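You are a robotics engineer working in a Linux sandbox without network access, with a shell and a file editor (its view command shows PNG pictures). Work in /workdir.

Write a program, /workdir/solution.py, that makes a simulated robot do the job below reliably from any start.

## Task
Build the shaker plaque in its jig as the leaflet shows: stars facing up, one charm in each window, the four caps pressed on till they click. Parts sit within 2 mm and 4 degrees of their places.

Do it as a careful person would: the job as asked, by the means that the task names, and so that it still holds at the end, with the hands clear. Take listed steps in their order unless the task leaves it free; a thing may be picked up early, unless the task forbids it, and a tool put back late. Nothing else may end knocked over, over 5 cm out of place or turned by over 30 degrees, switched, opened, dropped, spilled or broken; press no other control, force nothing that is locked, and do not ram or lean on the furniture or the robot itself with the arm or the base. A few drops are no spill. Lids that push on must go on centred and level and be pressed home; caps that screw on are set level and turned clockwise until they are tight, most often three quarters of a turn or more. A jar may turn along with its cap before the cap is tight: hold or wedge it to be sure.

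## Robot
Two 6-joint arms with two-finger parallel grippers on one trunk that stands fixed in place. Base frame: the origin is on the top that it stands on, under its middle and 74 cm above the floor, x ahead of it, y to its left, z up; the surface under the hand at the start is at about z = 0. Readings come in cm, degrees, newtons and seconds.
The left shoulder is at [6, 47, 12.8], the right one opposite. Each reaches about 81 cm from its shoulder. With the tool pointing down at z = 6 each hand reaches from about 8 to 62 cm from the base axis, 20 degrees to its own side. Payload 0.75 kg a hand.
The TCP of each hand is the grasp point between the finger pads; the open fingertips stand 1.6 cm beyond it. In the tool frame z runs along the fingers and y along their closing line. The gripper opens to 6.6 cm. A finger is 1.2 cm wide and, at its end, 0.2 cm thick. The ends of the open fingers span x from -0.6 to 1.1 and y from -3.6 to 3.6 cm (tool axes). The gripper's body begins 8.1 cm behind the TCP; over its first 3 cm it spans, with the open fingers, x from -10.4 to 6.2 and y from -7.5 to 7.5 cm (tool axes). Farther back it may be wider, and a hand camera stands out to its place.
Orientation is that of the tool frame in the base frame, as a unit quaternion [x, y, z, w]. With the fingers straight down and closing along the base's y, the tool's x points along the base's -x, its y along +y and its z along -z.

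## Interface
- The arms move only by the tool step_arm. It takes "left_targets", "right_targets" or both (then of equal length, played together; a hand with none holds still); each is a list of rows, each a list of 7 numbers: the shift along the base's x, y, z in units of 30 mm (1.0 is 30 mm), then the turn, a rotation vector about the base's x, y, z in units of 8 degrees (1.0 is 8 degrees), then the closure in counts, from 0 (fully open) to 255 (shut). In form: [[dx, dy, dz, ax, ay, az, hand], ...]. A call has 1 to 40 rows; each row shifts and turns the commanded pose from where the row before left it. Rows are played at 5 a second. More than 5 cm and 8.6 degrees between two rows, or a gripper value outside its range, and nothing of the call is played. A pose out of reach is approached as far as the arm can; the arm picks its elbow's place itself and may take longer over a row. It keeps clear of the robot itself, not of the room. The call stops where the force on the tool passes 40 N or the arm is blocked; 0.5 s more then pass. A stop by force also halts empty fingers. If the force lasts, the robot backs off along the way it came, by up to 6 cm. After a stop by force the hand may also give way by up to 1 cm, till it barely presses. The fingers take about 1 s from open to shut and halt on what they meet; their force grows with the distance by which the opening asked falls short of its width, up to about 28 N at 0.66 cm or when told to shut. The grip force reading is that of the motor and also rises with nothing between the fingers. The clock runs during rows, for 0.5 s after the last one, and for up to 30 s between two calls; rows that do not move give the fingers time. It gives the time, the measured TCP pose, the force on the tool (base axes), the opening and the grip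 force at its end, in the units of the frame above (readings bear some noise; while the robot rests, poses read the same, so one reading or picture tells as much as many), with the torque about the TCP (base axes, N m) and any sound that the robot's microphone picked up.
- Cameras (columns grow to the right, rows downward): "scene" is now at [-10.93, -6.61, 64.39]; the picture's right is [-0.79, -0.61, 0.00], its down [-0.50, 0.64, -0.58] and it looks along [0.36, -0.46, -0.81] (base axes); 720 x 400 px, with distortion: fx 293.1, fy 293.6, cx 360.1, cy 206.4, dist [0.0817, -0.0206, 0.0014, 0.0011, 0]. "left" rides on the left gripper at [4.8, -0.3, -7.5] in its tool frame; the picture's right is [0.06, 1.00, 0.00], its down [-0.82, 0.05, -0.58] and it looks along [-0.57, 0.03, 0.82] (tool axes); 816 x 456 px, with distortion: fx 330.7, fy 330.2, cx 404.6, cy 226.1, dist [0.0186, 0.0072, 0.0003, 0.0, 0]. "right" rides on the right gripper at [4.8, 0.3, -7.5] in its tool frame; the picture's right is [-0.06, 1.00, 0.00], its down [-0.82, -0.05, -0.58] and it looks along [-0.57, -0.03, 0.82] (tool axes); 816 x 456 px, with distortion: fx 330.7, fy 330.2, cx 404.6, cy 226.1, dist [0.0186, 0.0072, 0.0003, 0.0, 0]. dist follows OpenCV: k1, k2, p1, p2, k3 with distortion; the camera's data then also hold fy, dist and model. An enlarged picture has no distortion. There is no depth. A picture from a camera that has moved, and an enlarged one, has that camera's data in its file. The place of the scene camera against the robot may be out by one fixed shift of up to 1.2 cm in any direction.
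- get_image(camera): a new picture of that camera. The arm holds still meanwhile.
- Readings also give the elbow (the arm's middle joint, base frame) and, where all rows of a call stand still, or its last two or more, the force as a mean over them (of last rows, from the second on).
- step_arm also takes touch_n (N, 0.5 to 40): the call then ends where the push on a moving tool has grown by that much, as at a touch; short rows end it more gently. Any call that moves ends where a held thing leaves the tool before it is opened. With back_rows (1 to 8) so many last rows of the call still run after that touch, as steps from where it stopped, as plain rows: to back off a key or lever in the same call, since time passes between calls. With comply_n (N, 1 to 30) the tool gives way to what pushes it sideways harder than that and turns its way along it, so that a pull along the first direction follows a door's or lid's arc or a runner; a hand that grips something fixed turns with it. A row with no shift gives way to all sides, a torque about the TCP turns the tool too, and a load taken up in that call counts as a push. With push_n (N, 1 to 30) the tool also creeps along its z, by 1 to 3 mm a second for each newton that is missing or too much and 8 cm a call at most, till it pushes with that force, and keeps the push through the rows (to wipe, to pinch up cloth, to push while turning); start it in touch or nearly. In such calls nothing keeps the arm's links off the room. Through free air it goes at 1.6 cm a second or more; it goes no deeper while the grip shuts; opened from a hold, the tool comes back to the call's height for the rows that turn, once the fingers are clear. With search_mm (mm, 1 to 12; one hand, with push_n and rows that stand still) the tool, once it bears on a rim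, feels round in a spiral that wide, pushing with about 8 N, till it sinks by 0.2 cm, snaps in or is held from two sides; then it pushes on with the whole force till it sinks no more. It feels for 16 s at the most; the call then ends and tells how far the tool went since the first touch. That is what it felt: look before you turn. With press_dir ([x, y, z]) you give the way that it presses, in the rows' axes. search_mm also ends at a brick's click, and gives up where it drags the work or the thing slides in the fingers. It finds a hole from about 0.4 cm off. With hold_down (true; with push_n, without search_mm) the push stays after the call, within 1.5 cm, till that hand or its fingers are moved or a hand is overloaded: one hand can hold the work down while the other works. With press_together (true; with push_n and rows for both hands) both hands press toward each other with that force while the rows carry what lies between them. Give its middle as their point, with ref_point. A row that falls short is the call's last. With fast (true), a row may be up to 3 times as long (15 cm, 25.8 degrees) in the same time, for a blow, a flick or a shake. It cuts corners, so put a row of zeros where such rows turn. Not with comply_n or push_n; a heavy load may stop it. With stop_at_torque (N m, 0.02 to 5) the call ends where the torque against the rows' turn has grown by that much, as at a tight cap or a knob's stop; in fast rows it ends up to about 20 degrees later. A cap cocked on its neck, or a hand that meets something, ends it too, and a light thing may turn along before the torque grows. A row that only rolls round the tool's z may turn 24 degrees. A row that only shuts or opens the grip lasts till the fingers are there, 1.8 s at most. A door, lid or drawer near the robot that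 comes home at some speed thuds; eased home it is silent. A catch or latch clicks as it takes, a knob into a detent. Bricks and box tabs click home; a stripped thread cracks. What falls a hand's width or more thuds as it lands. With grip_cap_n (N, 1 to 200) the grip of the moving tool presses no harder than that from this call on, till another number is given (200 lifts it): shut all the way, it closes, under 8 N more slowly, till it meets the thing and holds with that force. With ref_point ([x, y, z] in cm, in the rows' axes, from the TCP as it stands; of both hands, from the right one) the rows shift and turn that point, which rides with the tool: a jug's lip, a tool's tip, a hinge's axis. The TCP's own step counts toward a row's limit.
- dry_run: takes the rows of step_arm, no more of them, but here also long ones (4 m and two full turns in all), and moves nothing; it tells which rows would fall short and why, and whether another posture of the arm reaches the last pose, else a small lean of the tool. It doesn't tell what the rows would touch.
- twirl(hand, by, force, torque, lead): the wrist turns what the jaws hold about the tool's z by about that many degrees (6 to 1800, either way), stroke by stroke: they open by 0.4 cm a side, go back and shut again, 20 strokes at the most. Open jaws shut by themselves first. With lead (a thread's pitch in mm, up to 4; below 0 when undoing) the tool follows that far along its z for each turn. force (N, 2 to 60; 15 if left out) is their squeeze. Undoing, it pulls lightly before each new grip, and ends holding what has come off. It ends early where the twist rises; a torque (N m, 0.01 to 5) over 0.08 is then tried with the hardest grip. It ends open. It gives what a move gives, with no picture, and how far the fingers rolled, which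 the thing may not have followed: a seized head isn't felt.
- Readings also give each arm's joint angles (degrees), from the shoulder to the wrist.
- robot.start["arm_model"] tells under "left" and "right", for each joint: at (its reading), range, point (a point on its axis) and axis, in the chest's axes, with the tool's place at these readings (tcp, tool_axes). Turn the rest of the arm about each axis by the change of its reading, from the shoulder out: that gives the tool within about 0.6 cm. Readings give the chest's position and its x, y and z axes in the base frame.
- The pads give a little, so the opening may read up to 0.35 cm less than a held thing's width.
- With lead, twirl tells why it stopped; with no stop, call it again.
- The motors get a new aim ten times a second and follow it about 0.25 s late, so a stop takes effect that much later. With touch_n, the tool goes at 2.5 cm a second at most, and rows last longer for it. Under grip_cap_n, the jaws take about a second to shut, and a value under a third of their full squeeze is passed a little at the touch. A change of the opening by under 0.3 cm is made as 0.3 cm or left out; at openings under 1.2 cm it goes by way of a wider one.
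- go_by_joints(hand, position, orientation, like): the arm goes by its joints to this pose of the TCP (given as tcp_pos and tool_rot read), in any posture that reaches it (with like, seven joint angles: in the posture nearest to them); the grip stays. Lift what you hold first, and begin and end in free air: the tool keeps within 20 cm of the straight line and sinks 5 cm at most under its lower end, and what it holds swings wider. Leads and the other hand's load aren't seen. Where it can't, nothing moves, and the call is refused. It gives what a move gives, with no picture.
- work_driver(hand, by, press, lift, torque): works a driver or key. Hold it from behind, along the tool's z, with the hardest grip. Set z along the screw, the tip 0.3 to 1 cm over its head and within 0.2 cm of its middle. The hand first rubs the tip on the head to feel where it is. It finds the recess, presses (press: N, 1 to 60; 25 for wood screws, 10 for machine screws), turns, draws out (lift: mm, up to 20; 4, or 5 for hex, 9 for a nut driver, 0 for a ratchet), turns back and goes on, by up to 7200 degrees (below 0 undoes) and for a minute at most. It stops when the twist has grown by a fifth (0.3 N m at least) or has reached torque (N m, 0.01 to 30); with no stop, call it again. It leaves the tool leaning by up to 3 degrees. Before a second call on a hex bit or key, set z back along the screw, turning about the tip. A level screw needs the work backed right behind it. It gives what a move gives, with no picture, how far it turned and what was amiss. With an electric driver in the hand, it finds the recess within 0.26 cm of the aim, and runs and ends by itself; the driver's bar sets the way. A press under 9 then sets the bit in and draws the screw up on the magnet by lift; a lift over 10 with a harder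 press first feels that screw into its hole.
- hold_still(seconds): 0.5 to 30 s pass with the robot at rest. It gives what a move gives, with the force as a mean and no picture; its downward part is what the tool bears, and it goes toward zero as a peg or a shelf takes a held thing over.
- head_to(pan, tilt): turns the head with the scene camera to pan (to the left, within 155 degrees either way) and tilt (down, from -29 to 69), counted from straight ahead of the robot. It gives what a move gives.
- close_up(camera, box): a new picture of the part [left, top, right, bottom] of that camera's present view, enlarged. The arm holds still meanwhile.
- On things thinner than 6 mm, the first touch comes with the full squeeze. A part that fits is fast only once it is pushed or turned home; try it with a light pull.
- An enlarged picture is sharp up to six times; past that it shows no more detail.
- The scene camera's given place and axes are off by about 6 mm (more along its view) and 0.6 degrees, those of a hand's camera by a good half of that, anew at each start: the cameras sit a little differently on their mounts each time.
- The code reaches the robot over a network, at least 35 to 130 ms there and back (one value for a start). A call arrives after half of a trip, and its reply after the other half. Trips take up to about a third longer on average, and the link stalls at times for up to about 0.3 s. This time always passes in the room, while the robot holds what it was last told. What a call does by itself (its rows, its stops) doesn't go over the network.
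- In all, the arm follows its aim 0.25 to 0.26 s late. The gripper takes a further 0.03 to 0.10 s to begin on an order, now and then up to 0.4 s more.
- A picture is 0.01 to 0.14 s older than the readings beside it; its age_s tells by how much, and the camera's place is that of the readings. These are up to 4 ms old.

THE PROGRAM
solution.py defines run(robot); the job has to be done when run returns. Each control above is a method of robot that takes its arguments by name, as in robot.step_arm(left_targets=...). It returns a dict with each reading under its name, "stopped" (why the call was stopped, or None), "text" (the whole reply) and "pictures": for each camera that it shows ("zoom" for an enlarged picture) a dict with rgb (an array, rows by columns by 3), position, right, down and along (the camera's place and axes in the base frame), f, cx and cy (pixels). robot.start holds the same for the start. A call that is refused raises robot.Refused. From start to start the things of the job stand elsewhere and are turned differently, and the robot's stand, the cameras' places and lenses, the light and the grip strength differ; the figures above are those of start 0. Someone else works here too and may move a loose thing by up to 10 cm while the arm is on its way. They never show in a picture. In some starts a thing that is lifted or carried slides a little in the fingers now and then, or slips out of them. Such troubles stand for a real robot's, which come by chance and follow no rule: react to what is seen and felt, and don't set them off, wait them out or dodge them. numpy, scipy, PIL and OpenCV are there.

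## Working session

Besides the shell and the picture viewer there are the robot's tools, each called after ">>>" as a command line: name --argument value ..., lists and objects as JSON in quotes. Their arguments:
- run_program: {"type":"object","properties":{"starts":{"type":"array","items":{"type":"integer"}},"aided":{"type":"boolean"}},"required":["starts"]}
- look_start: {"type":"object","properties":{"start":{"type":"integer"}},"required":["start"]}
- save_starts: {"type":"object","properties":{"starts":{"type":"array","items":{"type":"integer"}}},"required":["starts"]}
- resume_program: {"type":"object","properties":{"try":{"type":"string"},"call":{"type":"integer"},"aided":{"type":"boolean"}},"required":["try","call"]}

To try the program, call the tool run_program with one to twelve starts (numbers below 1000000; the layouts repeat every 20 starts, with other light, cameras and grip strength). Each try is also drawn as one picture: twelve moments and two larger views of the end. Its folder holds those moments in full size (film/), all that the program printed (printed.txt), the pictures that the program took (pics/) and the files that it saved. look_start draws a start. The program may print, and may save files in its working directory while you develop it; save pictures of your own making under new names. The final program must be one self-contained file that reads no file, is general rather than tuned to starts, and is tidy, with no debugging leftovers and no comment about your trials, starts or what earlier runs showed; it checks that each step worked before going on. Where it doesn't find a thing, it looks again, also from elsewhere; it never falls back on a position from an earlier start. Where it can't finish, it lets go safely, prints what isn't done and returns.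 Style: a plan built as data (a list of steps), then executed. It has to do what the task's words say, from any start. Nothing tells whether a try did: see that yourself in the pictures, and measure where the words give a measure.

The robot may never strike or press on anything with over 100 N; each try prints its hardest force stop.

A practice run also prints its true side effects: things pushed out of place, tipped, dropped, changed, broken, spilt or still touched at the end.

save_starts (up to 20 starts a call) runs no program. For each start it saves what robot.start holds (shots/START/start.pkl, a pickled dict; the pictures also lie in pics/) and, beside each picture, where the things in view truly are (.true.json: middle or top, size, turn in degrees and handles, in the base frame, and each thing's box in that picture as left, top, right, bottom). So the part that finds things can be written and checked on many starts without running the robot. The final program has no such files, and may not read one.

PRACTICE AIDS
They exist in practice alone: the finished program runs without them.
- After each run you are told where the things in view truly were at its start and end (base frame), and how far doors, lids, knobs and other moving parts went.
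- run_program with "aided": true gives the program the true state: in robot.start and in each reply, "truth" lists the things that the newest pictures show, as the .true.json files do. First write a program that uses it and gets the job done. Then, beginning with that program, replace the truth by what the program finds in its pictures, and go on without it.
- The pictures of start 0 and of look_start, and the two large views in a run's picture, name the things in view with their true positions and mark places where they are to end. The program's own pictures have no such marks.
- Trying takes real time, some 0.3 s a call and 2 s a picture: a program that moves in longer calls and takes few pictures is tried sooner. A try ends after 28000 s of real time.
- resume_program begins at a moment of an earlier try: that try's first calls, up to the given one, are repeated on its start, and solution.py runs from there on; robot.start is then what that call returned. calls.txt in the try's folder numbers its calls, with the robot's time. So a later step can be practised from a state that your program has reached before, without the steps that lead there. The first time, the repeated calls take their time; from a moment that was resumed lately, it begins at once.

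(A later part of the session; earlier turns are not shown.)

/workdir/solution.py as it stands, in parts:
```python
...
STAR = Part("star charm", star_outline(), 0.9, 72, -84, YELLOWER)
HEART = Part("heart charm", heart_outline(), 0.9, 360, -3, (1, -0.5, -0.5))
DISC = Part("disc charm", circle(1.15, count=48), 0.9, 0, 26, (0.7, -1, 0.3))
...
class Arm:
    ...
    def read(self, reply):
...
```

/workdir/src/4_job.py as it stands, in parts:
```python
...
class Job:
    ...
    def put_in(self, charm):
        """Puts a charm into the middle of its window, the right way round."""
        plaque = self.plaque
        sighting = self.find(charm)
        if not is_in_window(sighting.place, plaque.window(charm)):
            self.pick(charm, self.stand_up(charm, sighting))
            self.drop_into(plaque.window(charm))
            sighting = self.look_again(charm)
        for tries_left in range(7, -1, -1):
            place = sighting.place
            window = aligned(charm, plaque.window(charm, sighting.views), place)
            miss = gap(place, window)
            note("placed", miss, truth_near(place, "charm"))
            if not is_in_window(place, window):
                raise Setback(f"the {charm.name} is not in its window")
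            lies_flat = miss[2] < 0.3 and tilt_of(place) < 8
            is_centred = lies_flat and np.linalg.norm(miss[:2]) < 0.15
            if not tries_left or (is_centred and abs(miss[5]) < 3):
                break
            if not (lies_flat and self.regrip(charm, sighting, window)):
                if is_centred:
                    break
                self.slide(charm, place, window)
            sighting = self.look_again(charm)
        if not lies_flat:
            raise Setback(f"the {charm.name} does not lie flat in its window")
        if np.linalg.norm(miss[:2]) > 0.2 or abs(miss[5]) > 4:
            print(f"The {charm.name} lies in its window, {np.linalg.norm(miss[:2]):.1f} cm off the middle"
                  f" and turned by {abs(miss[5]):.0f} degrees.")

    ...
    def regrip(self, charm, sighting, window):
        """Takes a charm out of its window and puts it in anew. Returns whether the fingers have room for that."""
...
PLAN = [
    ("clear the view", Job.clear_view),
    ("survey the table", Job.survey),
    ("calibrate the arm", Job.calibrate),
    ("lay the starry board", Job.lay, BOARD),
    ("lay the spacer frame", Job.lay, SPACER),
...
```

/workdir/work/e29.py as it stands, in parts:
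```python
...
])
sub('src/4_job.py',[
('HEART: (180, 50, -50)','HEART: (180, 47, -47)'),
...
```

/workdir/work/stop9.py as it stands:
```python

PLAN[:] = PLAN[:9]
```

```bash
cd /workdir && cat src/3_arm.py
```

```text
# ---------------------------------------------------------------- the arm

JOINTS = [0, 1, 3, 4, 5, 6]     # waist, shoulder, elbow, forearm roll, wrist pitch, wrist roll
CAMERA_MOUNT = twist((4.795, 0.288, -7.491, -26.875, -28.52, 90.212))
HAND_IN_TOOL = shift(0.33, 0, 1.6)
FULL_OPENING, SHUT = 6.6, 255
SAG = np.array([0, 0.5, -0.2, 0, 0.7, 0])
RUN_UP = np.array([0.8, 1.9, 1.3, 1.4, -3.2, 1.2])
STICTION = np.array([0.12, 0, 0.33, 0.18, -0.29, 0.12])
STIFFNESS = np.array([43, 265, 227, 10, 37, 10])      # N m per radian
ASIDE = np.array([4, 22, 24, 0, 100, 4])
ELBOW_ROOM = 5.5        # how far the elbow may lean out to the side, where the wall is
ERROR_SPREAD = np.r_[1.5, 1.5, 0.5, 0.5, 0.5, 1.0, np.full(6, 2.5), 0.12, 0.12, 0.12, 0.5, 0.5, 0.5]


class Kinematics:
    def __init__(self, start, side):
        model, chest = start["arm_model"][side], np.array(start["chest position"])
        self.points = np.array(model["point"])[JOINTS] + chest
        self.axes = unit(np.array(model["axis"])[JOINTS])
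        self.home = np.array(model["at"])[JOINTS]
        self.low, self.high = np.array(model["range"])[JOINTS].T
        self.tool = pose(squared_up(model["tool_axes"]).T, model["tcp"] + chest)
        self.shoulder = self.points[1]

    def chain(self, joints):
        T, points, axes = np.eye(4), [], []
        for point, axis, angle in zip(self.points, self.axes, joints - self.home):
            points.append(apply(T, point))
            axes.append(T[:3, :3] @ axis)
            T = T @ shift(*point) @ turn(axis * angle) @ shift(*-point)
        return np.array(points), np.array(axes), T @ self.tool

    def forward(self, joints):
        return self.chain(joints)[2]

    def solve(self, target, joints):
        joints = np.array(joints, float)
        for _ in range(40):
            points, axes, tool = self.chain(joints)
            slopes = np.vstack([np.radians(np.cross(axes, tool[:3, 3] - points)).T, axes.T])
            step = np.linalg.solve(slopes.T @ slopes + 1e-4 * np.eye(6), slopes.T @ gap(target, tool))
            joints += step * min(1, 12 / (np.abs(step).max() + 1e-9))
            if np.abs(step).max() < 1e-3:
                break
        return joints

    def bearing(self, position):
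        x, y = position[:2] - self.shoulder[:2]
        return np.degrees(np.arctan2(y, x))

    def radius(self, position):
        return np.linalg.norm(position[:2] - self.shoulder[:2])


class Arm:
    """Moves the hand to true poses: it corrects for the readings' errors and for the joints' lag."""

    def __init__(self, robot, side):
        self.robot, self.side = robot, side
        self.kinematics = Kinematics(robot.start, side)
        self.errors = np.zeros(18)      # pose of the arm's foot, joint offsets, pose of the camera
        self.hand_in_camera = inverse(CAMERA_MOUNT) @ HAND_IN_TOOL
        self.finger_match = 0.0
        self.camera_biases = []
        self.sightings = []
        self.nudge = np.zeros(6)        # a correction that the next row takes along
        self.closure = 0.0
        self.clicks = self.slips = 0
        self.read(robot.start)
        self.aim = self.joints

    def read(self, reply):
        side = self.side
        self.reply = reply
        self.tool = pose(Rotation.from_quat(reply[side + "_tool_rot"]).as_matrix(), reply[side + "_tcp_pos"])
        self.joints = self.kinematics.solve(self.tool, np.array(reply[side + "_joint angles"])[JOINTS])
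        self.opening = reply[side + "_gripper_width"]
        self.force = np.array(reply[side + "_ft_force"])
        self.clicks += any(sound in str(reply.get("heard")) for sound in ("snap", "click"))
        self.slips += "left the tool" in str(reply.get("stopped"))

    # -- the calibrated model

    def camera_at(self, joints, errors=None):
        errors = self.errors if errors is None else errors
        foot = shift(*self.kinematics.shoulder)
        return (foot @ twist(errors[:6]) @ inverse(foot) @ self.kinematics.forward(joints + errors[6:12])
                @ CAMERA_MOUNT @ twist(errors[12:]))

    def hand_at(self, joints):
        return self.camera_at(joints) @ self.hand_in_camera

    @property
    def hand(self):
        return self.hand_at(self.joints)

    @property
    def goal(self):
        """Where the hand was last sent."""
        return self.hand_at(self.aim)

    def yaw_at(self, hand):
        """The hand's yaw, counted so that the wrist does not pass its stop."""
        bearing = self.kinematics.bearing(hand[:3, 3])
        return bearing + wrap(np.degrees(np.arctan2(-hand[0, 1], hand[1, 1])) - bearing)

    def joints_for(self, hand, near=None):
        if near is None:
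            bearing = self.kinematics.bearing(hand[:3, 3])
            near = np.array([bearing, 5, 100, 0, 70, bearing - self.yaw_at(hand)])
            near[[0, 5]] *= self.kinematics.axes[0, 2], 1
        foot = shift(*self.kinematics.shoulder)
        tool = (foot @ inverse(twist(self.errors[:6])) @ inverse(foot) @ hand
                @ inverse(CAMERA_MOUNT @ twist(self.errors[12:]) @ self.hand_in_camera))
        return self.kinematics.solve(tool, near + self.errors[6:12]) - self.errors[6:12]

    def elbow_is_clear(self, hand):
        elbow = self.kinematics.chain(self.joints_for(hand))[0][2]
        return abs(elbow[1]) < abs(self.kinematics.shoulder[1]) + ELBOW_ROOM

    def reaches(self, hand, least_bend=33):
        joints = self.joints_for(hand)
        return ((joints > self.kinematics.low + 6).all() and (joints < self.kinematics.high - 6).all()
                and joints[2] > least_bend and joints[4] > 12 and self.elbow_is_clear(hand)
                and np.abs(gap(self.hand_at(joints), hand)).max() < 0.05)

    def calibrate(self, joints, seen, known, covariance):
        """Takes in that a thing whose pose is known was seen at another pose from these joint angles."""
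        doubt = covariance + np.diag(np.square([0.015] * 3 + [0.05] * 3))
        weights = np.linalg.cholesky(np.linalg.inv(doubt)).T
        self.sightings.append((joints, inverse(self.camera_at(joints)) @ seen, known, weights))
        mount = gap(inverse(CAMERA_MOUNT) @ HAND_IN_TOOL @ inverse(self.hand_in_camera))

        def misfit(errors):
            misses = [w @ gap(inverse(T) @ self.camera_at(q, errors) @ local) for q, local, T, w in self.sightings]
            return np.concatenate(misses + [(errors - np.r_[np.zeros(12), mount]) / ERROR_SPREAD])

        self.errors = least_squares(misfit, self.errors, loss="soft_l1", f_scale=2, diff_step=None).x

    # -- moving

    def rows(self, aims, closures):
        tools = [self.kinematics.forward(aim - SAG) for aim in [self.aim, *aims]]
        steps = np.array([gap(b, a) for a, b in zip(tools, tools[1:])])
        steps[0] += self.nudge
        return np.c_[steps / (3, 3, 3, 8, 8, 8), closures].tolist()

    def play(self, aims, closures=None):
        """Sends joint aims as rows."""
        closures = [self.closure] * len(aims) if closures is None else closures
        for first in range(0, len(aims), 40):
            rows = self.rows(aims[first:first + 40], closures[first:first + 40])
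            self.read(self.robot.step_arm(**{self.side + "_targets": rows}))
            short = re.search(r"out of reach.*?row (\d+)", self.reply["text"])
            last = first + (int(short.group(1)) if short else len(rows)) - 1
            self.aim, self.closure, self.nudge = np.array(aims[last]), closures[last], np.zeros(6)
            if self.reply["stopped"]:
                self.aim, self.nudge = self.joints, gap(self.kinematics.forward(self.joints - SAG), self.tool)
                raise Setback(f"the arm stopped: {self.reply['stopped']}")
            if short:
                raise Setback("the arm cannot reach that far")

    def swing_aside(self):
        """Raises the outstretched arm and swings it to the front; from straight, its elbow may not bend."""
        self.aim = np.array(self.reply[self.side + "_joint angles"])[JOINTS]
        raised_up = np.r_[self.aim[0], ASIDE[1:5], self.aim[5]]
        self.play([*np.linspace(self.aim, raised_up, 16)[1:], *np.linspace(raised_up, ASIDE, 24), ASIDE])

    def lifted(self, hand, z=0.0):
        """The pose at least this high, moved towards the middle of the arm's range if it is out of reach."""
        hand = shift(z=max(z - hand[2, 3], 0)) @ hand
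        outward = heading(self.kinematics.bearing(hand[:3, 3]))
        while not 30 < (radius := self.kinematics.radius(hand[:3, 3])) < 45 and not self.reaches(hand, 28):
            hand = shift(*outward * np.sign(38 - radius)) @ hand
        return hand

    def may_go(self, hand):
        """Whether the arm reaches a pose from above and stays clear of the robot, with some room to spare."""
        if not self.reaches(hand) or not self.elbow_is_clear(shift(z=8) @ hand):
            return False
        inward = shift(*-0.6 * heading(self.kinematics.bearing(hand[:3, 3])))
        way = self.way(self.goal, self.lifted(hand, hand[2, 3] + 8), 100, 200) + [inward @ hand]
        rows = self.rows([self.joints_for(T) for T in way], [self.closure] * len(way))
        text = self.robot.dry_run(**{self.side + "_targets": rows})["text"]
        if "fall short" in text: note("   dry", len(rows), text)
        return "fall short" not in text or f"row {len(rows)}" not in text

    def way(self, start, end, speed, spin=35.0):
        """Hand poses, a row apart, with a gentle start and stop, in a straight line that bends round the arm's foot."""
        ends = start[:3, 3], end[:3, 3]
        yaws = self.yaw_at(start), self.yaw_at(end)
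        leans = [gap(inverse(pointing_down(T[:3, 3], yaw)) @ T)[3:] for T, yaw in zip((start, end), yaws)]
        seconds = max(np.linalg.norm(ends[1] - ends[0]) / speed,
                      (abs(yaws[1] - yaws[0]) + np.linalg.norm(leans[1] - leans[0])) / spin)
        count = int(seconds * 5 * 1.25) + 2
        pace = np.minimum(np.minimum(np.arange(count) + 0.5, np.arange(count)[::-1] + 0.5), max(count / 6, 0.5))
        nearest = min(24, *map(self.kinematics.radius, ends))
        poses = []
        for share in np.cumsum(pace) / pace.sum():
            position, yaw, lean = (a + share * (b - a) for a, b in (ends, yaws, leans))
            position += max(nearest - self.kinematics.radius(position), 0) * heading(self.kinematics.bearing(position))
            poses.append(pointing_down(position, yaw) @ turn(lean))
        return poses

    def move(self, *targets, speed=12.0):
        joints, start, aims = self.aim, self.goal, []
        for target in targets:
            for hand in self.way(start, target, speed):
                joints = self.joints_for(hand, joints)
                aims.append(joints)
            start = target
        self.play(aims + aims[-1:] * 2)

    def rise(self, z, speed=8.0):
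        if self.goal[2, 3] < z - 0.1:
            self.move(self.lifted(self.goal, z), speed=speed)

    def travel(self, target, height, speed=12.0):
        """Goes to a pose, crossing the table no lower than this height."""
        start, stops = self.goal, []
        if distance(start, target) > 1.5 or abs(self.yaw_at(start) - self.yaw_at(target)) > 10:
            stops = [self.lifted(T, height) for T in (start, target) if T[2, 3] < height - 0.2]
        self.move(*stops, target, speed=speed)
        if np.linalg.norm(gap(self.hand, target)[:3]) > 3:
            self.aim = self.joints
            raise Setback("the arm did not get there")

    def off_course(self, target, span=0.0):
        """How far sinking would take the hand past a pose, and points that far along the hand's x."""
        probes = np.array([(-span, 0, 0), (span, 0, 0)])
        misses = apply(self.hand, probes) - apply(target, probes)
        slope = self.shoulder_slope()[:3]
        return np.linalg.norm(misses - misses[:, 2:] * slope / slope[2], axis=1).max()

    def settle(self, target, tolerance, span=0.0, tries=14):
        """Brings the hand onto a pose in free air, ready to sink from there.

        The joints stick, so each try comes in from above and from the same side, leaves all joints but
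        the shoulder free of strain, and corrects the miss of the try before. The first try stays higher.
        """
        remaining = gap(target, self.goal)
        if np.linalg.norm(remaining[:3]) > 3.5 or np.linalg.norm(remaining[3:]) > 4:
            self.move(shift(z=1.5) @ target, speed=6)
        run_up = [STICTION - RUN_UP * share for share in np.r_[0.5, 1, 1, np.linspace(0.88, 0, 8), 0]]
        for attempt in range(tries):
            goal = target if attempt or abs(self.hand[2, 3] - target[2, 3]) < 0.3 else shift(z=0.8) @ target
            joints = self.joints_for(goal, self.joints)
            self.play([joints + offset for offset in run_up + [0, 0]])
            miss, off = gap(self.hand, goal), self.off_course(goal, span)
            note("   try", miss, off)
            if np.abs(miss).max() > 4 or (miss[2] > 0.15 and self.force[2] > 6):
                raise Setback("something is in the way of the hand")
            level = abs(miss[2]) + span * np.radians(np.linalg.norm(miss[3:5])) < 0.18
            if goal is target and level and off < tolerance * (1 + attempt / tries):
                return
            self.nudge = gap(self.kinematics.forward(joints), self.tool) * max(0.75 ** attempt, 0.4)
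        if off > 4 * tolerance or abs(miss[2]) > 0.5:
            raise Setback("the hand did not line up")

    def sink(self, depth):
        """Lowers the hand by the shoulder alone, so that the other joints stay where they stick."""
        step = np.eye(6)[1] * depth / -self.shoulder_slope()[2]
        count = max(int(abs(depth) / 0.08), 2)
        self.play([self.aim + step * share for share in np.r_[np.arange(1, count + 1) / count, 1]])

    def shoulder_slope(self, joints=None):
        joints = self.joints if joints is None else joints
        return gap(self.hand_at(joints + np.eye(6)[1]), self.hand_at(joints))

    def over(self, target, height):
        """The pose from which sinking by this height leads onto the target."""
        joints = self.joints_for(target)
        return self.hand_at(joints + np.eye(6)[1] * height / self.shoulder_slope(joints)[2])

    def sink_to(self, z):
        """Sinks to a height without forcing the way, and returns how far above it the hand stays."""
        force = self.force[2]
        for most in (2.0, 0.2):
            if self.hand[2, 3] - z > 0.06 and self.force[2] < force + 5:
                self.sink(min(self.hand[2, 3] - z, most))
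        return self.hand[2, 3] - z

    def press(self, forces):
        """Pushes straight down with these forces in turn until something clicks, then eases off."""
        points, axes, _ = self.kinematics.chain(self.joints + self.errors[6:12])
        levers = np.cross(axes, self.hand[:3, 3] - points)[:, 2] / 100
        rest, per_newton, clicks = self.aim, np.degrees(-levers / STIFFNESS), self.clicks
        for force in forces:
            self.play([rest + per_newton * force] * 3)
            note("   press", force, self.hand[:3, 3], self.force, self.clicks)
            if self.clicks > clicks or self.force[2] > 34:
                break
        self.play([rest + per_newton * force * share for share in (0.7, 0.4, 0.15, 0.15)])

    def drag(self, way):
        """Moves the fingertips, which bear lightly on something, this far on the level."""
        start, goal, rest, asked = self.hand[:3, 3], self.goal, self.aim, np.zeros(3)
        for _ in range(14):
            left = (start + way - self.hand[:3, 3]) * (1, 1, 0)
            note("   drag", left, asked, self.force, self.hand[2, 3])
            if left @ unit(way) < 0.03 or np.linalg.norm(asked - way + left) > 1.5:
                break
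            asked += unit(left) * np.clip(0.7 * np.linalg.norm(left), 0.1, 0.35)
            self.play([self.joints_for(shift(*asked) @ goal, rest)] * 2)
        self.play([self.joints_for(shift(*(self.hand[:3, 3] - start) * (1, 1, 0)) @ goal, rest)] * 2)

    def is_pinching(self):
        """Whether something keeps the fingers from closing as far as they were told."""
        return self.opening > FULL_OPENING * (1 - self.closure / SHUT) + 0.25

    def set_opening(self, opening, rows=3):
        closure = SHUT * (1 - np.clip(opening, 0, FULL_OPENING) / FULL_OPENING)
        closures = list(np.linspace(self.closure, closure, rows + 1)[1:]) + [closure]
        self.play([self.aim] * len(closures), closures)

    # -- looking

    def find_fingers(self, view):
        """Learns where the fully open fingers are in front of the camera, if this view is the best so far."""
        starts = [None] + [(x, y, z, 0, 0, 0) for x in (-0.6, 0.6) for y in (-0.6, 0.6) for z in (-0.6, 0.6)]
        fit = fit_pose([view], lambda eye: finger_edges(FULL_OPENING),
                       view.pose @ inverse(CAMERA_MOUNT) @ HAND_IN_TOOL, [0.5] * 3 + [0.3] * 3,
                       (1.0, 0.7, 0.4, 0.2, 0.1, 0.06), starts)
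        if fit.agreement[0] > self.finger_match:
            self.finger_match, self.hand_in_camera = fit.agreement[0], inverse(view.pose) @ fit.poses[0]

    def view(self, picture, find_fingers=False):
        tool = camera_pose(picture) @ inverse(CAMERA_MOUNT)
        self.camera_biases.append(gap(self.tool, tool))
        joints = self.kinematics.solve(displaced(tool, np.median(self.camera_biases, axis=0)), self.joints)
        view = View(picture, self.camera_at(joints))
        if find_fingers:
            self.find_fingers(view)
        view.joints, view.hand = joints, self.hand_at(joints)
        for hull in FINGER_HULLS:
            for side in (1, -1):
                view.cover(apply(view.hand, (hull + (0, self.opening / 2, 0)) * (1, side, 1)), 0.08)
        return view

    def look(self, find_fingers=False):
        return self.view(self.robot.get_image(camera=self.side)["pictures"][self.side], find_fingers)

    def zoom(self, wide, points):
        return self.view(self.robot.close_up(camera=self.side, box=wide.box(points))["pictures"]["zoom"])
```

```bash
cd /workdir && cat src/1_geometry.py; cat work/askew.py; cat work/dev.py; cat work/t1.py; ls runs | tail -20
```

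```text
"""Builds the shaker plaque in its jig with the right arm.

The head camera finds the parts. The hand camera calibrates the arm against the jig, measures each
part before it is gripped and again in the fingers, and checks it once it is placed.
Lengths are in cm, angles in degrees, forces in N. Poses are 4 x 4 matrices.
"""
import re
from dataclasses import dataclass
from itertools import product

import cv2
import numpy as np
from scipy.optimize import least_squares
from scipy.spatial.transform import Rotation


class Setback(Exception):
    """A step did not work out."""


# ---------------------------------------------------------------- poses

def pose(rotation=np.eye(3), position=(0, 0, 0)):
    T = np.eye(4)
    T[:3, :3], T[:3, 3] = rotation, position
    return T


def shift(x=0.0, y=0.0, z=0.0):
    return pose(position=(x, y, z))


def turn(vector):
    return pose(cv2.Rodrigues(np.radians(np.asarray(vector, float)))[0])


def twist(six):
    """The pose made of a shift and a rotation vector."""
    return shift(*six[:3]) @ turn(six[3:6])


def flat(x, y, z, yaw):
    return twist((x, y, z, 0, 0, yaw))


def inverse(T):
    return pose(T[:3, :3].T, -T[:3, :3].T @ T[:3, 3])


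def apply(T, points):
    return np.asarray(points, float) @ T[:3, :3].T + T[:3, 3]


def gap(A, B=np.eye(4)):
    """The shift and the rotation vector that lead from B to A, in the axes that both are given in."""
    rotation = Rotation.from_matrix(A[:3, :3] @ B[:3, :3].T)
    return np.r_[A[:3, 3] - B[:3, 3], rotation.as_rotvec(degrees=True)]


def displaced(T, six):
    """The pose that lies this gap away from T."""
    return pose(turn(six[3:])[:3, :3] @ T[:3, :3], T[:3, 3] + six[:3])


def unit(vectors):
    return vectors / (np.linalg.norm(vectors, axis=-1, keepdims=True) + 1e-12)


def squared_up(matrix):
    u, _, vt = np.linalg.svd(np.asarray(matrix, float))
    return u @ vt


def wrap(angle, period=360.0):
    return (angle + period / 2) % period - period / 2


def yaw_of(T):
    return np.degrees(np.arctan2(T[1, 0], T[0, 0]))


def tilt_of(T):
    return np.degrees(np.arccos(np.clip(T[2, 2], -1, 1)))


def level(T):
    return flat(*T[:3, 3], yaw_of(T))


def distance(A, B):
    """How far two poses are apart, seen from above."""
    return np.linalg.norm(A[:2, 3] - B[:2, 3])


def heading(yaw):
    return np.array([np.cos(np.radians(yaw)), np.sin(np.radians(yaw)), 0.0])


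FLIP = turn((0, 180, 0))


def pointing_down(position, yaw, lean=0.0):
    """A hand pose whose camera looks along yaw; lean swings the fingertips that way too."""
    return flat(*position, yaw) @ turn((0, -lean, 0)) @ FLIP


# ---------------------------------------------------------------- shapes
# An edge sample is a row of a point, the edge's direction, a direction into the thing,
# and the change of log colour that is expected on the way in (zeros where any will do).

ANY = (0, 0, 0)
LIGHTER = (1, 1, 1)
YELLOWER = (0.5, 0.5, -1)
UP = np.array([0.0, 0.0, 1.0])


def chain_edges(corners, step, change, inward=None, closed=True):
    """Samples along a polyline; the thing lies to its left unless inward gives the direction."""
    corners = np.vstack([corners, corners[:1]]) if closed else np.asarray(corners, float)
    sides = np.diff(corners, axis=0)
    run = np.r_[0, np.cumsum(np.linalg.norm(sides, axis=1))]
    count = max(int(run[-1] / step), 4)
    at = (np.arange(count) + 0.5) * run[-1] / count
    side = np.searchsorted(run, at) - 1
    along = unit(sides[side])
    points = corners[side] + along * (at - run[side])[:, None]
    into = np.cross(UP, along) if inward is None else np.broadcast_to(inward, points.shape)
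    return np.c_[points, along, into, np.tile(change, (count, 1))]


def raised(outline, z):
    return np.c_[outline, np.full(len(outline), z)]


def rectangle(length, width, x=0.0):
    return np.array([(-1, -1), (1, -1), (1, 1), (-1, 1)]) * (length / 2, width / 2) + (x, 0)


def circle(radius, centre=(0, 0), count=32):
    angles = np.arange(count) * 2 * np.pi / count
    return radius * np.c_[np.cos(angles), np.sin(angles)] + centre


def star_outline(outer=1.25, inner=0.75):
    return np.array([(inner if i % 2 else outer) * heading(90 + 36 * i)[:2] for i in range(10)])


def heart_outline(width=2.3):
    t = -np.linspace(0, 2 * np.pi, 64, endpoint=False)
    y = 13 * np.cos(t) - 5 * np.cos(2 * t) - 2 * np.cos(3 * t) - np.cos(4 * t)
    return np.c_[16 * np.sin(t) ** 3, y - (y.max() + y.min()) / 2] * width / 32


def turned_edges(profile, centre, eye, step, change):
    """The silhouette of an upright convex body of revolution with these (radius, z) rings."""
    points = np.vstack([raised(circle(radius, centre), z) for radius, z in profile])
    middle = points.mean(0)
    along = unit(middle - eye)
    across = unit(np.cross(along, (0.01, 0.02, 1)))
    rays = points - eye
    seen = np.c_[rays @ across, rays @ np.cross(along, across)] / (rays @ along)[:, None]
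    hull = points[cv2.convexHull(seen.astype(np.float32) * 1000, returnPoints=False)[:, 0]]
    edges = chain_edges(hull, step, change)
    edges[:, 6:9] = unit(middle - edges[:, :3])
    return edges


def unhidden(edges, eye, low, high, into_box=np.eye(4)):
    """The samples that a box between the corners low and high does not hide from the eye."""
    points = apply(into_box, edges[:, :3])
    rays = apply(into_box, eye) - points + 1e-9
    a, b = (np.array(low) - points) / rays, (np.array(high) - points) / rays
    enter, leave = np.minimum(a, b).max(1), np.maximum(a, b).min(1)
    return edges[(leave <= np.maximum(enter, 0)) | (enter >= 1)]


@dataclass(eq=False)
class Part:
    """A flat part. Its origin is the middle of its underside."""
    name: str
    outline: np.ndarray
    height: float
    symmetry: float             # the least turn that leaves it looking the same; 0 if round
    hue: float                  # direction of its (red - green, blue - green) log colour
    change: tuple               # log colour step from the table onto it
    openings: tuple = ()
    profile: tuple = ()         # (radius, z) rings, for a body of revolution
    plain_walls: bool = False   # its walls lack the colour of its top

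    @property
    def radius(self):
        return np.linalg.norm(self.outline, axis=1).max()

    @property
    def is_layer(self):
        return self.radius > 5

    def middle(self, place):
        return apply(place, (0, 0, self.height / 2))

    def righted(self, place):
        """The level pose that has the same middle."""
        return flat(*self.middle(place) - self.height / 2 * UP, yaw_of(place))

    def corners(self):
        return np.vstack([raised(self.outline, 0), raised(self.outline, self.height)])

    def rim(self):
        """Points round the top, as the fingers meet it: they bridge the notches."""
        hull = cv2.convexHull(np.float32(self.outline))[:, 0]
        return chain_edges(raised(hull, self.height), 0.05, ANY)[:, :3]

    def depth_at(self, point):
        """How far a point, seen from above, lies within the solid."""
        depths = [cv2.pointPolygonTest(np.float32(outline), tuple(point[:2]), True)
                  for outline in (self.outline, *self.openings)]
        return min([depths[0]] + [-depth for depth in depths[1:]])

    def edges(self, eye):
        if self.profile:
            (radius, z), change = (self.profile[0], ANY) if eye[2] < 0 else (self.profile[1], self.change)
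            rim = chain_edges(raised(circle(radius), z), 0.04, ANY)
            facing = rim[:, 6:9] @ unit(eye * (1, 1, 0)) < -0.6
            bore = chain_edges(raised(circle(BORE_RADIUS), 0), 0.04, ANY)
            return np.vstack([turned_edges(self.profile, (0, 0), eye, 0.04, change), rim[facing]]
                             + ([bore] if eye[2] < -0.3 * np.linalg.norm(eye[:2]) else []))
        if eye[2] < 0:
            mirrored = self.edges(eye * (1, 1, -1) + self.height * UP)
            mirrored[:, 2], mirrored[:, 8] = self.height - mirrored[:, 2], -mirrored[:, 8]
            return mirrored
        step = 0.15 if self.is_layer else 0.05
        top = chain_edges(raised(self.outline, self.height), step, self.change)
        inner = [chain_edges(raised(o[::-1], self.height), 0.08, ANY) for o in self.openings]
        if self.plain_walls:
            return np.vstack([top] + inner)
        facing = ((eye - top[:, :3]) * top[:, 6:9]).sum(1) < 0
        foot = top[facing]
        foot[:, 2], foot[:, 6:9] = 0, UP
        top[facing, 9:] = ANY
        return np.vstack([top if self.height > 0.35 else top[~facing], foot] + inner)


POSTS = np.array([(-6.9, -1.6), (-6.9, 1.6), (6.9, -1.6), (6.9, 1.6)])
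POST_RADIUS, POST_TIP_RADIUS, POST_TAPER, POST_TOP = 0.24, 0.14, 0.2, 4.7
JIG_RIM, JIG_TOP, BACK_RIM, BACK_TOP = 1.5, 1.6, 1.9, 2.0
REST_TOP = 1.4
BORE_RADIUS = 0.27
WINDOW = 3.2

PLATE = rectangle(16, 5)
JIG_OUTLINE = rectangle(20, 8)
HOLES = tuple(circle(0.3, post) for post in POSTS)
WINDOWS = tuple(rectangle(WINDOW, WINDOW, x) for x in (-4, 0, 4))

JIG = Part("jig", JIG_OUTLINE, JIG_TOP, 180, -58, YELLOWER)
BOARD = Part("starry board", PLATE, 0.3, 180, 112, (-0.6, -0.4, 1),
             tuple(circle(0.375, post) for post in POSTS), plain_walls=True)
SPACER = Part("spacer frame", PLATE, 1.0, 180, 0, ANY, HOLES + WINDOWS)
PANE = Part("clear pane", PLATE, 0.3, 180, 160, (-1, 0.5, 0.5), HOLES)
FRONT = Part("teal front frame", PLATE, 0.4, 180, 180, (-1, 0.5, 0.5), HOLES + WINDOWS)
STAR = Part("star charm", star_outline(), 0.9, 72, -84, YELLOWER)
HEART = Part("heart charm", heart_outline(), 0.9, 360, -3, (1, -0.5, -0.5))
DISC = Part("disc charm", circle(1.15, count=48), 0.9, 0, 26, (0.7, -1, 0.3))
CAP = Part("cap", circle(0.72), 1.3, 0, -74, (0.65, 0.65, -0.85), profile=((0.72, 0), (0.72, 1.04), (0.42, 1.3)))

LAYERS = (BOARD, SPACER, PANE, FRONT)


def seat_height(layer):
    """The height of a layer's underside in the finished plaque."""
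    return BACK_TOP + sum(below.height for below in LAYERS[:LAYERS.index(layer)])


def far_rim(outline, z, eye, change):
    """The stretches of a bevelled rim that stand out against what lies behind them."""
    edges = chain_edges(raised(outline, z), 0.15, change)
    return edges[((eye - edges[:, :3]) * edges[:, 6:9]).sum(1) > -0.5]


def jig_edges(eye, stack_top):
    screws = [chain_edges(raised(circle(0.4, (x, 0)), JIG_TOP + 0.02), 0.08, (-0.5, -0.5, 1)) for x in (-9, 9)]
    edges = np.vstack([far_rim(JIG_OUTLINE, JIG_RIM, eye, YELLOWER)] + screws)
    return unhidden(edges, eye, (-8.15, -2.65, 0), (8.15, 2.65, stack_top))


def post_edges(eye, stack_top, posts=POSTS):
    edges = [far_rim(PLATE, BACK_RIM, eye, LIGHTER)] if stack_top == BACK_TOP else []
    for post in posts:
        shaft = turned_edges(((POST_RADIUS, stack_top), (POST_RADIUS, POST_TOP - POST_TAPER)), post, eye, 0.06, ANY)
        edges += [shaft[shaft[:, 2] < POST_TOP - POST_TAPER - 0.05],
                  chain_edges(raised(circle(POST_TIP_RADIUS, post), POST_TOP), 0.04, ANY)]
    return np.vstack(edges)


# The hand's frame has the tool's axes and its origin midway between the ends of the fingers.
FINGER_HULLS = (
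    np.array([(0.5, 0, 0), (-0.5, 0, 0), (0.5, 0.2, 0), (-0.5, 0.2, 0),
              (1.45, 2.5, -5), (1.45, 0.55, -5), (-2.5, 0.55, -5), (-2.5, 2.5, -5)]),
    np.array([(x + 0.85, y, z - 6.0) for x, z in circle(1.35, count=12) for y in (0.6, 3.3)]),
    np.array([(-2.46, 0.55, -5), (-3.33, 0.8, -7.2), (-3.33, 6, -7.2), (1, 3.6, -7), (1, 0.8, -7)]),
)


def finger_edges(opening):
    near, far = np.array([0.49, 0, 0]), np.array([-0.49, 0, 0])
    outer = near + (0, 0.195, 0)
    lines = ((near, far, (0, 1, 0)), (far, far + (-1.577, 0.459, -4), (0, 1, 0)),
             (outer, outer + (0.382, 0.916, -2), (-1, -1, 0)))
    edges = np.vstack([chain_edges([a, b], 0.06, (-1, -1, -1), inward, closed=False)[1:-1]
                       for a, b, inward in lines])
    edges[:, 1] += opening / 2
    return np.vstack([edges, edges * np.r_[np.tile((1, -1, 1), 3), 1, 1, 1]])



# puts the star in askew on purpose, several times, to practise the corrections
_m = re.search(r"start(\d+)", _os.getcwd())
_RNG2 = np.random.default_rng(int(_m.group(1)) if _m else 0)
_drop0, _LEFT = Job.drop_into, {STAR: 2, HEART: 0, DISC: 0}
def _drop(self, window):
    if _LEFT[self.load.part]:
        _LEFT[self.load.part] -= 1; self.regrips_left[self.load.part] = 3
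        off = flat(*_RNG2.uniform(-0.22, 0.22, 2), 0, _RNG2.uniform(5, 30) * _RNG2.choice((-1, 1)))
        note("ASKEW", self.load.part.name, gap(window @ off, window)); window = window @ off
    return _drop0(self, window)
Job.drop_into = _drop
PLAN[:] = PLAN[:6]


# ================================================================ development trailer
import pickle as _pickle, os as _os, time as _time, traceback as _tb
np.set_printoptions(precision=2, suppress=True, linewidth=200)
_LOG, _NOTES, _STATE = [], open("notes.txt", "w"), {"pic": 0, "t": 0}
def note(*a):
    print(len(_LOG), f"{_STATE['t']:.0f}s", *[f"{x:.2f}" if isinstance(x, float) else x for x in a], file=_NOTES, flush=True)
def truth_near(T, name="cap"):
    tr = _STATE.get("truth") or []
    tr = tr["things"] if isinstance(tr, dict) else tr
    c = [t for t in tr if name in t["name"]]
    if not c: return None
    t = min(c, key=lambda t: np.hypot(*(np.array(t["centre"][:2]) - T[:2, 3])))
    return np.array(t["centre"]), {k: v for k, v in t.items() if "tilt" in k}
def _pack(r):
    r = dict(r)
    if r.get("pictures"):
        r["pictures"] = {k: dict(p, rgb=cv2.imencode(".png", np.asarray(p["rgb"]), [cv2.IMWRITE_PNG_COMPRESSION, 1])[1]) for k, p in r["pictures"].items()}
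    return r
class _Spy:
    def __init__(s, robot):
        s._r, s.start, s.Refused = robot, robot.start, robot.Refused
        s._f = open("log.pkl", "wb"); _pickle.dump(("start", {}, _pack(robot.start)), s._f)
    def __getattr__(s, name):
        def call(**k):
            r = getattr(s._r, name)(**k)
            _LOG.append(name); _pickle.dump((name, k, _pack(r)), s._f); s._f.flush()
            _STATE["t"] = r.get("time_s", _STATE["t"])
            if r.get("truth"): _STATE["truth"] = r["truth"]
            if r.get("stopped"): note("STOPPED", r["stopped"])
            if r.get("heard"): note("SOUND", r["heard"])
            if name == "step_arm" and ("reach" in r["text"][:400] or "short" in r["text"][:400]): note("TEXT", r["text"][:200])
            return r
        return call
_PARTS = {p.name: p for p in (JIG, BOARD, SPACER, PANE, FRONT, STAR, HEART, DISC, CAP)}
class _P(_pickle.Pickler):
    def persistent_id(s, o):
        if isinstance(o, Part): return "part:" + o.name
        if isinstance(o, _Spy): return "robot"
        if isinstance(o, type) and o.__module__ == Job.__module__: return "class:" + o.__name__
def _dump(o):
    if isinstance(o, Part): return ("part", o.name)
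    if isinstance(o, _Spy): return ("robot",)
    if type(o).__module__ == Job.__module__: return ("obj", type(o).__name__, _dump(vars(o)))
    if isinstance(o, dict): return ("dict", [(_dump(k), _dump(v)) for k, v in o.items() if not (isinstance(k, str) and k == "pictures")])
    if isinstance(o, (list, tuple, set)): return ("seq", type(o), [_dump(v) for v in o])
    return ("raw", o)
def _load(d, robot):
    if d[0] == "part": return _PARTS[d[1]]
    if d[0] == "robot": return robot
    if d[0] == "obj":
        o = object.__new__(globals()[d[1]]); vars(o).update(_load(d[2], robot)); return o
    if d[0] == "dict": return {_load(k, robot): _load(v, robot) for k, v in d[1]}
    if d[0] == "seq": return d[1](_load(v, robot) for v in d[2])
    return d[1]
def _wrap(k, step):
    def wrapped(job, *a):
        if not _os.path.exists(f"state{k}.pkl"): _pickle.dump(_dump(job), open(f"state{k}.pkl", "wb"))
        _pickle.dump(_dump(job), open(f"state{k}_{len(_LOG)}.pkl", "wb"))
        note("=====", k, step.__name__, *[getattr(x, "name", x) for x in a], "t", _STATE["t"])
        return step(job, *a)
    wrapped.__name__, wrapped.__doc__ = step.__name__, step.__doc__
    return wrapped
PLAN[:] = [(name, _wrap(k, step), *a) for k, (name, step, *a) in enumerate(PLAN)]
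_run = run
def run(robot):
    try:
        _run(_Spy(robot))
    except Exception:
        note(_tb.format_exc()); raise
import sys,pickle,numpy as np
def log(run):
    f=open(f'/workdir/runs/{run}/log.pkl','rb'); out=[]
    while True:
        try: out.append(pickle.load(f))
        except EOFError: return out
if __name__=='__main__':
  for run in sys.argv[1:]:
    L=log(run); last={}
    print('##',run)
    for i,(n,k,r) in enumerate(L):
        tr=r.get('truth')
        if not tr: continue
        tr=tr['things'] if isinstance(tr,dict) else tr
        for t in tr:
            if any(w in t['name'] for w in ('charm','spacer','starry','plaque back')):
                v=tuple(t['centre'])+(t['yaw'],)
                if t['name'] not in last or np.abs(np.array(v[:3])-last[t['name']][:3]).max()>0.025:
                    if 2<v[2]<3.1: print(i,n,round(r['time_s']) if 'time_s' in r else '',t['name'],v)
                    last[t['name']]=np.array(v[:3])
043_start234
043_start235
043_start236
043_start237
043_start238
043_start239
044_start233
044_start238
044_start239
045_start232
045_start233
045_start237
045_start239
046_start1101
046_start1102
046_start1103
047_start1104
047_start1105
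047_start1106
047_start1112
```

```bash
cd /workdir && for r in 047_start1104 047_start1105 047_start1106 047_start1112; do echo "#### $r"; grep -nE "ASKEW|placed|grip |shut|SETBACK|hook|at window" runs/$r/notes.txt | sed -n '/ASKEW/,$p' | cut -c1-230 | head -50; done
```

```text
#### 047_start1104
75:114 191s ASKEW star charm [ -0.21   0.19  -0.     0.02  -0.02 -21.38]
81:125 204s at window [ 0.02 -0.02  0.63 -0.09 -0.19  0.31] [-0.5 -1.2 -0.1]
84:130 210s placed [ -0.21   0.15   0.07   0.02   0.05 -21.17] (array([ 27.7, -18.9,   2.8]), {'tilt': 0})
85:130 210s hook 280 [-0.19  1.07  0.83] [ 0.03 -0.18  0.  ] [ 27.47 -18.04   3.48  27.31 -17.15   3.05]
101:151 247s placed [ -0.18   0.22   0.13   0.05   0.04 -21.33] (array([ 27.7, -19. ,   2.8]), {'tilt': 0})
102:151 247s hook 280 [-0.19  1.07  0.77] [ 0.04 -0.24  0.  ] [ 27.49 -18.27   3.49  27.33 -17.38   3.07]
115:169 276s placed [ -0.19   0.23   0.11   0.05   0.04 -21.19] (array([ 27.7, -19. ,   2.8]), {'tilt': 0})
116:169 276s hook 280 [-0.19  1.06  0.79] [ 0.05 -0.26  0.  ] [ 27.47 -18.32   3.5   27.32 -17.43   3.08]
128:187 306s placed [ -0.    -0.24   0.1    0.03   0.05 -17.83] (array([ 27.9, -19.5,   2.8]), {'tilt': 0})
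129:187 306s hook 100 [ 0.21 -1.21  0.8 ] [-0.04  0.23  0.  ] [ 27.99 -20.7    3.08  27.84 -19.81   3.5 ]
140:203 336s placed [  0.01  -0.26   0.02  -0.04   0.07 -18.12] (array([ 27.9, -19.3,   2.8]), {'tilt': 0})
141:203 336s hook 100 [ 0.21 -1.21  0.88] [-0.04  0.26  0.  ] [ 27.98 -20.42   3.04  27.82 -19.52   3.46]
156:223 369s placed [ -0.32   0.15  -0.     0.01   0.05 -17.5 ] (array([ 27.6, -18.9,   2.8]), {'tilt': 0})
157:224 369s grip -35.41 0.00 2.25 cost (np.True_, np.float64(240.9333153223191)) clash 0.41
163:234 396s SETBACK the fingers do not get down beside the star charm
165:238 401s grip 36.96 0.00 2.25 cost (False, np.float64(16.132060197790082)) clash 0.99
168:241 405s placed [ -0.32   0.14   0.1    0.07   0.05 -17.13] (array([ 27.5, -19. ,   2.8]), {'tilt': 0})
169:242 405s grip -35.03 0.00 2.25 cost (np.False_, np.float64(950.0178397652419)) clash 0.28
175:252 428s SETBACK the fingers do not get down beside the star charm
177:256 434s grip 36.88 0.00 2.25 cost (False, np.float64(16.23410003280688)) clash 0.97
180:259 437s placed [ -0.31   0.15   0.11   0.09   0.04 -17.17] (array([ 27.5, -19.1,   2.8]), {'tilt': 0})
181:260 437s grip -35.00 0.00 2.25 cost (np.True_, np.float64(2125.5257080180754)) clash 0.31
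186:268 457s SETBACK the fingers do not get down beside the star charm
188:272 462s grip 36.95 0.00 2.25 cost (False, np.float64(16.153292970236976)) clash 0.97
191:275 466s placed [ -0.31   0.15   0.11   0.09   0.04 -17.25] (array([ 27.5, -19.1,   2.8]), {'tilt': 0})
192:275 466s hook 15 [-1.2  -0.32  0.79] [0.25 0.07 0.  ] [ 25.83 -19.1    3.06  26.7  -18.87   3.48]
203:292 496s placed [ -0.34   0.15   0.05  -0.06   0.09 -17.5 ] (array([ 27.7, -18.9,   2.8]), {'tilt': 0})
204:292 496s hook 15 [-1.2  -0.32  0.85] [0.28 0.07 0.  ] [ 26.09 -18.87   3.05  26.96 -18.64   3.47]
215:308 524s placed [ -0.17   0.21   0.06  -0.06   0.08 -17.54] (array([ 27.9, -18.8,   2.8]), {'tilt': 0})
216:308 524s hook 280 [-0.18  1.04  0.84] [ 0.04 -0.23  0.  ] [ 27.65 -17.96   3.48  27.49 -17.07   3.06]
231:328 561s placed [ -0.13   0.25   0.13   0.04   0.05 -17.68] (array([ 27.8, -19. ,   2.8]), {'tilt': 0})
232:328 561s hook 280 [-0.18  1.04  0.77] [ 0.05 -0.27  0.  ] [ 27.61 -18.32   3.5   27.46 -17.43   3.07]
245:347 591s placed [  0.19  -0.25  -0.01   0.03   0.05 -11.87] (array([ 28.1, -19.5,   2.8]), {'tilt': 0})
246:347 591s hook 95 [ 0.11 -1.24  0.91] [-0.02  0.26  0.  ] [ 28.14 -20.74   3.07  28.06 -19.84   3.49]
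256:363 620s placed [  0.19  -0.29   0.04  -0.02   0.07 -10.91] (array([ 28.2, -19.3,   2.8]), {'tilt': 0})
257:363 620s hook 95 [ 0.11 -1.24  0.86] [-0.03  0.31  0.  ] [ 28.16 -20.44   3.01  28.08 -19.54   3.44]
271:382 654s placed [  0.09  -0.05   0.01  -0.02   0.08 -10.85] (array([ 28. , -19.1,   2.8]), {'tilt': 0})
#### 047_start1105
70:108 173s ASKEW star charm [  0.01  -0.07   0.     0.01  -0.02 -16.94]
76:120 188s at window [ 0.05  0.07  0.58  0.1  -0.24 -0.21] [-0.1 -0.4  0. ]
82:129 209s at window [ 0.05  0.03  0.55  0.31 -0.2  -0.46] [-0.1 -0.9  1.5]
85:134 215s placed [  0.04  -0.04   0.04   0.07   0.02 -17.04] (array([ 28. , -19.1,   2.8]), {'tilt': 0})
86:135 215s grip 51.79 0.00 2.23 cost (np.True_, np.float64(-62.07191723559464)) clash 0.34
90:143 230s at grip [ 0.05  0.07 -0.03  0.26  0.12 -0.46] [0.1 0.4 1.3]
91:144 232s shut 2.24 32.10 [ 0.    0.01 -0.06  0.06  0.28 -0.36]
92:145 234s ASKEW star charm [ -0.03  -0.12   0.     0.01  -0.02 -17.72]
99:158 250s at window [ 0.1  -0.    0.47 -0.14 -0.08  0.2 ] [-1.4 -0.4  0.7]
104:165 266s at window [ 0.    0.    0.45 -0.1   0.04  0.33] [-0.2 -0.9  0.7]
107:170 272s placed [ -0.06  -0.13   0.07   0.09   0.02 -17.33] (array([ 27.8, -19.4,   2.8]), {'tilt': 0})
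108:171 272s grip 51.64 0.00 2.23 cost (np.True_, np.float64(-109.39839624496892)) clash 0.32
113:179 289s SETBACK the fingers do not get down beside the star charm
115:183 294s grip 0.67 0.00 2.25 cost (False, np.float64(49.836742786804166)) clash 0.39
118:186 297s placed [ -0.08  -0.11   0.15   0.1   -0.01 -17.29] (array([ 27.8, -19.4,   2.8]), {'tilt': 0})
119:187 297s grip -35.31 0.00 2.25 cost (np.False_, np.float64(-177.32141137459672)) clash 0.24
128:200 330s SETBACK the fingers do not get down beside the star charm
130:204 335s grip 0.70 0.00 2.25 cost (False, np.float64(49.83282820157092)) clash 0.35
133:207 338s placed [ -0.08  -0.11   0.16   0.1   -0.01 -17.26] (array([ 27.8, -19.4,   2.8]), {'tilt': 0})
134:208 338s grip 54.69 0.00 2.24 cost (np.False_, np.float64(665.8144776233021)) clash 0.22
141:219 365s SETBACK the fingers do not get down beside the star charm
143:223 370s grip 0.64 0.00 2.25 cost (False, np.float64(49.834320093405154)) clash 0.36
146:226 373s placed [ -0.08  -0.11   0.16   0.13  -0.03 -17.22] (array([ 27.8, -19.4,   2.8]), {'tilt': 0})
#### 047_start1106
94:152 253s ASKEW star charm [ 0.18 -0.13  0.    0.02  0.   -9.52]
104:167 279s at window [ 0.02  0.02  0.72 -0.1  -0.    0.01] [-0.3 -0.4  0.6]
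107:172 285s placed [  0.16  -0.13   0.06  -0.04   0.17 -10.03] (array([ 28.2, -19.3,   2.8]), {'tilt': 0})
108:173 285s grip 115.94 0.00 2.26 cost (np.True_, np.float64(12.674301510823227)) clash 0.32
112:180 302s SETBACK the fingers do not get down beside the star charm
114:184 307s grip 44.27 0.00 2.25 cost (False, np.float64(6.291158447700667)) clash 0.40
117:187 311s placed [ 0.2  -0.1   0.08  0.03  0.14 -9.7 ] (array([ 28.1, -19.3,   2.8]), {'tilt': 0})
118:188 311s grip -15.78 0.00 2.26 cost (np.False_, np.float64(-31.95815459862831)) clash 0.29
123:197 331s SETBACK the fingers do not get down beside the star charm
125:201 336s grip 44.10 0.00 2.25 cost (False, np.float64(6.605414081930462)) clash 0.39
128:204 340s placed [ 0.21 -0.09  0.07  0.03  0.13 -9.62] (array([ 28.1, -19.4,   2.8]), {'tilt': 0})
129:205 340s grip 116.33 0.00 2.26 cost (np.False_, np.float64(929.4560291797636)) clash 0.30
136:215 366s SETBACK the fingers do not get down beside the star charm
138:219 371s grip 44.32 0.00 2.25 cost (False, np.float64(6.25564089621264)) clash 0.39
141:222 374s placed [ 0.21 -0.09  0.08  0.03  0.12 -9.6 ] (array([ 28.1, -19.3,   2.8]), {'tilt': 0})
142:222 374s hook 120 [ 0.54 -0.94  0.82] [-0.09  0.16  0.  ] [ 29.07 -20.9    3.08  28.61 -20.12   3.5 ]
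154:240 408s placed [  0.1    0.01   0.01  -0.04   0.1  -10.63] (array([ 27.9, -19.2,   2.8]), {'tilt': 0})
#### 047_start1112
67:108 168s ASKEW star charm [  0.02  -0.04   0.     0.03  -0.02 -26.6 ]
73:119 183s at window [-0.04  0.01  0.67  0.37 -0.08 -0.25] [-0.9 -1.7  1.7]
76:124 189s placed [  0.04  -0.06   0.06   0.05   0.05 -27.32] (array([ 33.1, -19.3,   2.8]), {'tilt': 0})
77:125 189s grip 95.39 0.00 2.28 cost (np.True_, np.float64(64.28666310725617)) clash 0.31
83:134 211s at grip [-0.02  0.04  0.01 -0.    0.12  0.28] [ 0.  -0.1  1.2]
84:135 213s shut 2.21 24.90 [-0.03  0.04 -0.01 -0.    0.12  0.28]
85:136 215s ASKEW star charm [ 0.05  0.06  0.   -0.03  0.02 29.69]
91:148 228s at window [-0.04 -0.    0.28  0.19  0.06  0.28] [-1.1  0.   0.7]
94:151 237s SETBACK the arm stopped: stopped in row 11 (right hand): the held thing left the tool; the commanded pose is now the measured one
96:155 243s grip 47.86 0.00 2.25 cost (False, np.float64(4.247607519586296)) clash 0.45
99:158 245s placed [ 0.23  0.    0.07  0.02  0.08 29.61] (array([ 33.2, -19.3,   2.8]), {'tilt': 0})
100:159 245s grip -18.40 0.00 2.32 cost (np.False_, np.float64(-72.59555286069082)) clash 0.28
105:168 266s SETBACK the fingers do not get down beside the star charm
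107:172 271s grip 47.60 0.00 2.25 cost (False, np.float64(4.162698621992149)) clash 0.35
110:175 275s placed [ 0.22 -0.01  0.09  0.04  0.09 29.65] (array([ 33.2, -19.4,   2.8]), {'tilt': 0})
111:176 275s grip 23.61 0.00 2.31 cost (np.False_, np.float64(-78.48068006324576)) clash 0.27
119:188 304s SETBACK the fingers do not get down beside the star charm
121:192 309s grip 83.61 0.00 2.25 cost (False, np.float64(40.342046298984485)) clash 0.35
124:195 313s placed [ 0.24 -0.01  0.11  0.03  0.08 29.61] (array([ 33.2, -19.4,   2.8]), {'tilt': 0})
125:196 313s grip 23.65 0.00 2.31 cost (np.False_, np.float64(974.2687969185002)) clash 0.28
133:208 343s SETBACK the fingers do not get down beside the star charm
135:212 348s grip 83.62 0.00 2.25 cost (False, np.float64(40.35222907429855)) clash 0.37
138:215 352s placed [ 0.26  0.    0.11  0.02  0.08 29.64] (array([ 33.2, -19.4,   2.8]), {'tilt': 0})
139:215 352s hook 210 [1.07 0.62 0.79] [-0.2  -0.11  0.  ] [ 35.52 -19.51   3.51  36.31 -19.06   3.08]
150:231 382s placed [ 0.15 -0.06  0.16 -0.04  0.04 29.46] (array([ 33.1, -19.5,   2.8]), {'tilt': 0})
151:231 382s hook 120 [ 0.56 -0.98  0.74] [-0.06  0.11  0.  ] [ 35.57 -21.09   3.1   35.12 -20.3    3.52]
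160:246 414s placed [ 0.02  0.03  0.02  0.01  0.02 30.17] (array([ 33. , -19.4,   2.8]), {'tilt': 0})
```

```bash
cd /workdir && python - <<'PY'
p='src/4_job.py'
s=open(p).read()
old="""            if not (lies_flat and self.regrip(charm, sighting, window)):
                if is_centred:
                    break
"""
new="""            leaves_room = is_centred if charm is STAR else lies_flat
            if not (leaves_room and self.regrip(charm, sighting, window)):
                if is_centred:
                    break
"""
assert old in s
s=s.replace(old,new)
open(p,'w').write(s)
p='work/askew.py'
s=open(p).read()
s=s.replace("{STAR: 2, HEART: 0, DISC: 0}","{STAR: 0, HEART: 1, DISC: 1}").replace("PLAN[:] = PLAN[:6]","PLAN[:] = PLAN[:9]")
open(p,'w').write(s)
PY
./build.sh dev askew && tail -15 solution.py
```

```text
2038 lines
    except Exception:
        note(_tb.format_exc()); raise

# puts the star in askew on purpose, several times, to practise the corrections
_m = re.search(r"start(\d+)", _os.getcwd())
_RNG2 = np.random.default_rng(int(_m.group(1)) if _m else 0)
_drop0, _LEFT = Job.drop_into, {STAR: 0, HEART: 1, DISC: 1}
def _drop(self, window):
    if _LEFT[self.load.part]:
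        _LEFT[self.load.part] -= 1; self.regrips_left[self.load.part] = 3
        off = flat(*_RNG2.uniform(-0.22, 0.22, 2), 0, _RNG2.uniform(5, 30) * _RNG2.choice((-1, 1)))
        note("ASKEW", self.load.part.name, gap(window @ off, window)); window = window @ off
    return _drop0(self, window)
Job.drop_into = _drop
PLAN[:] = PLAN[:9]
```

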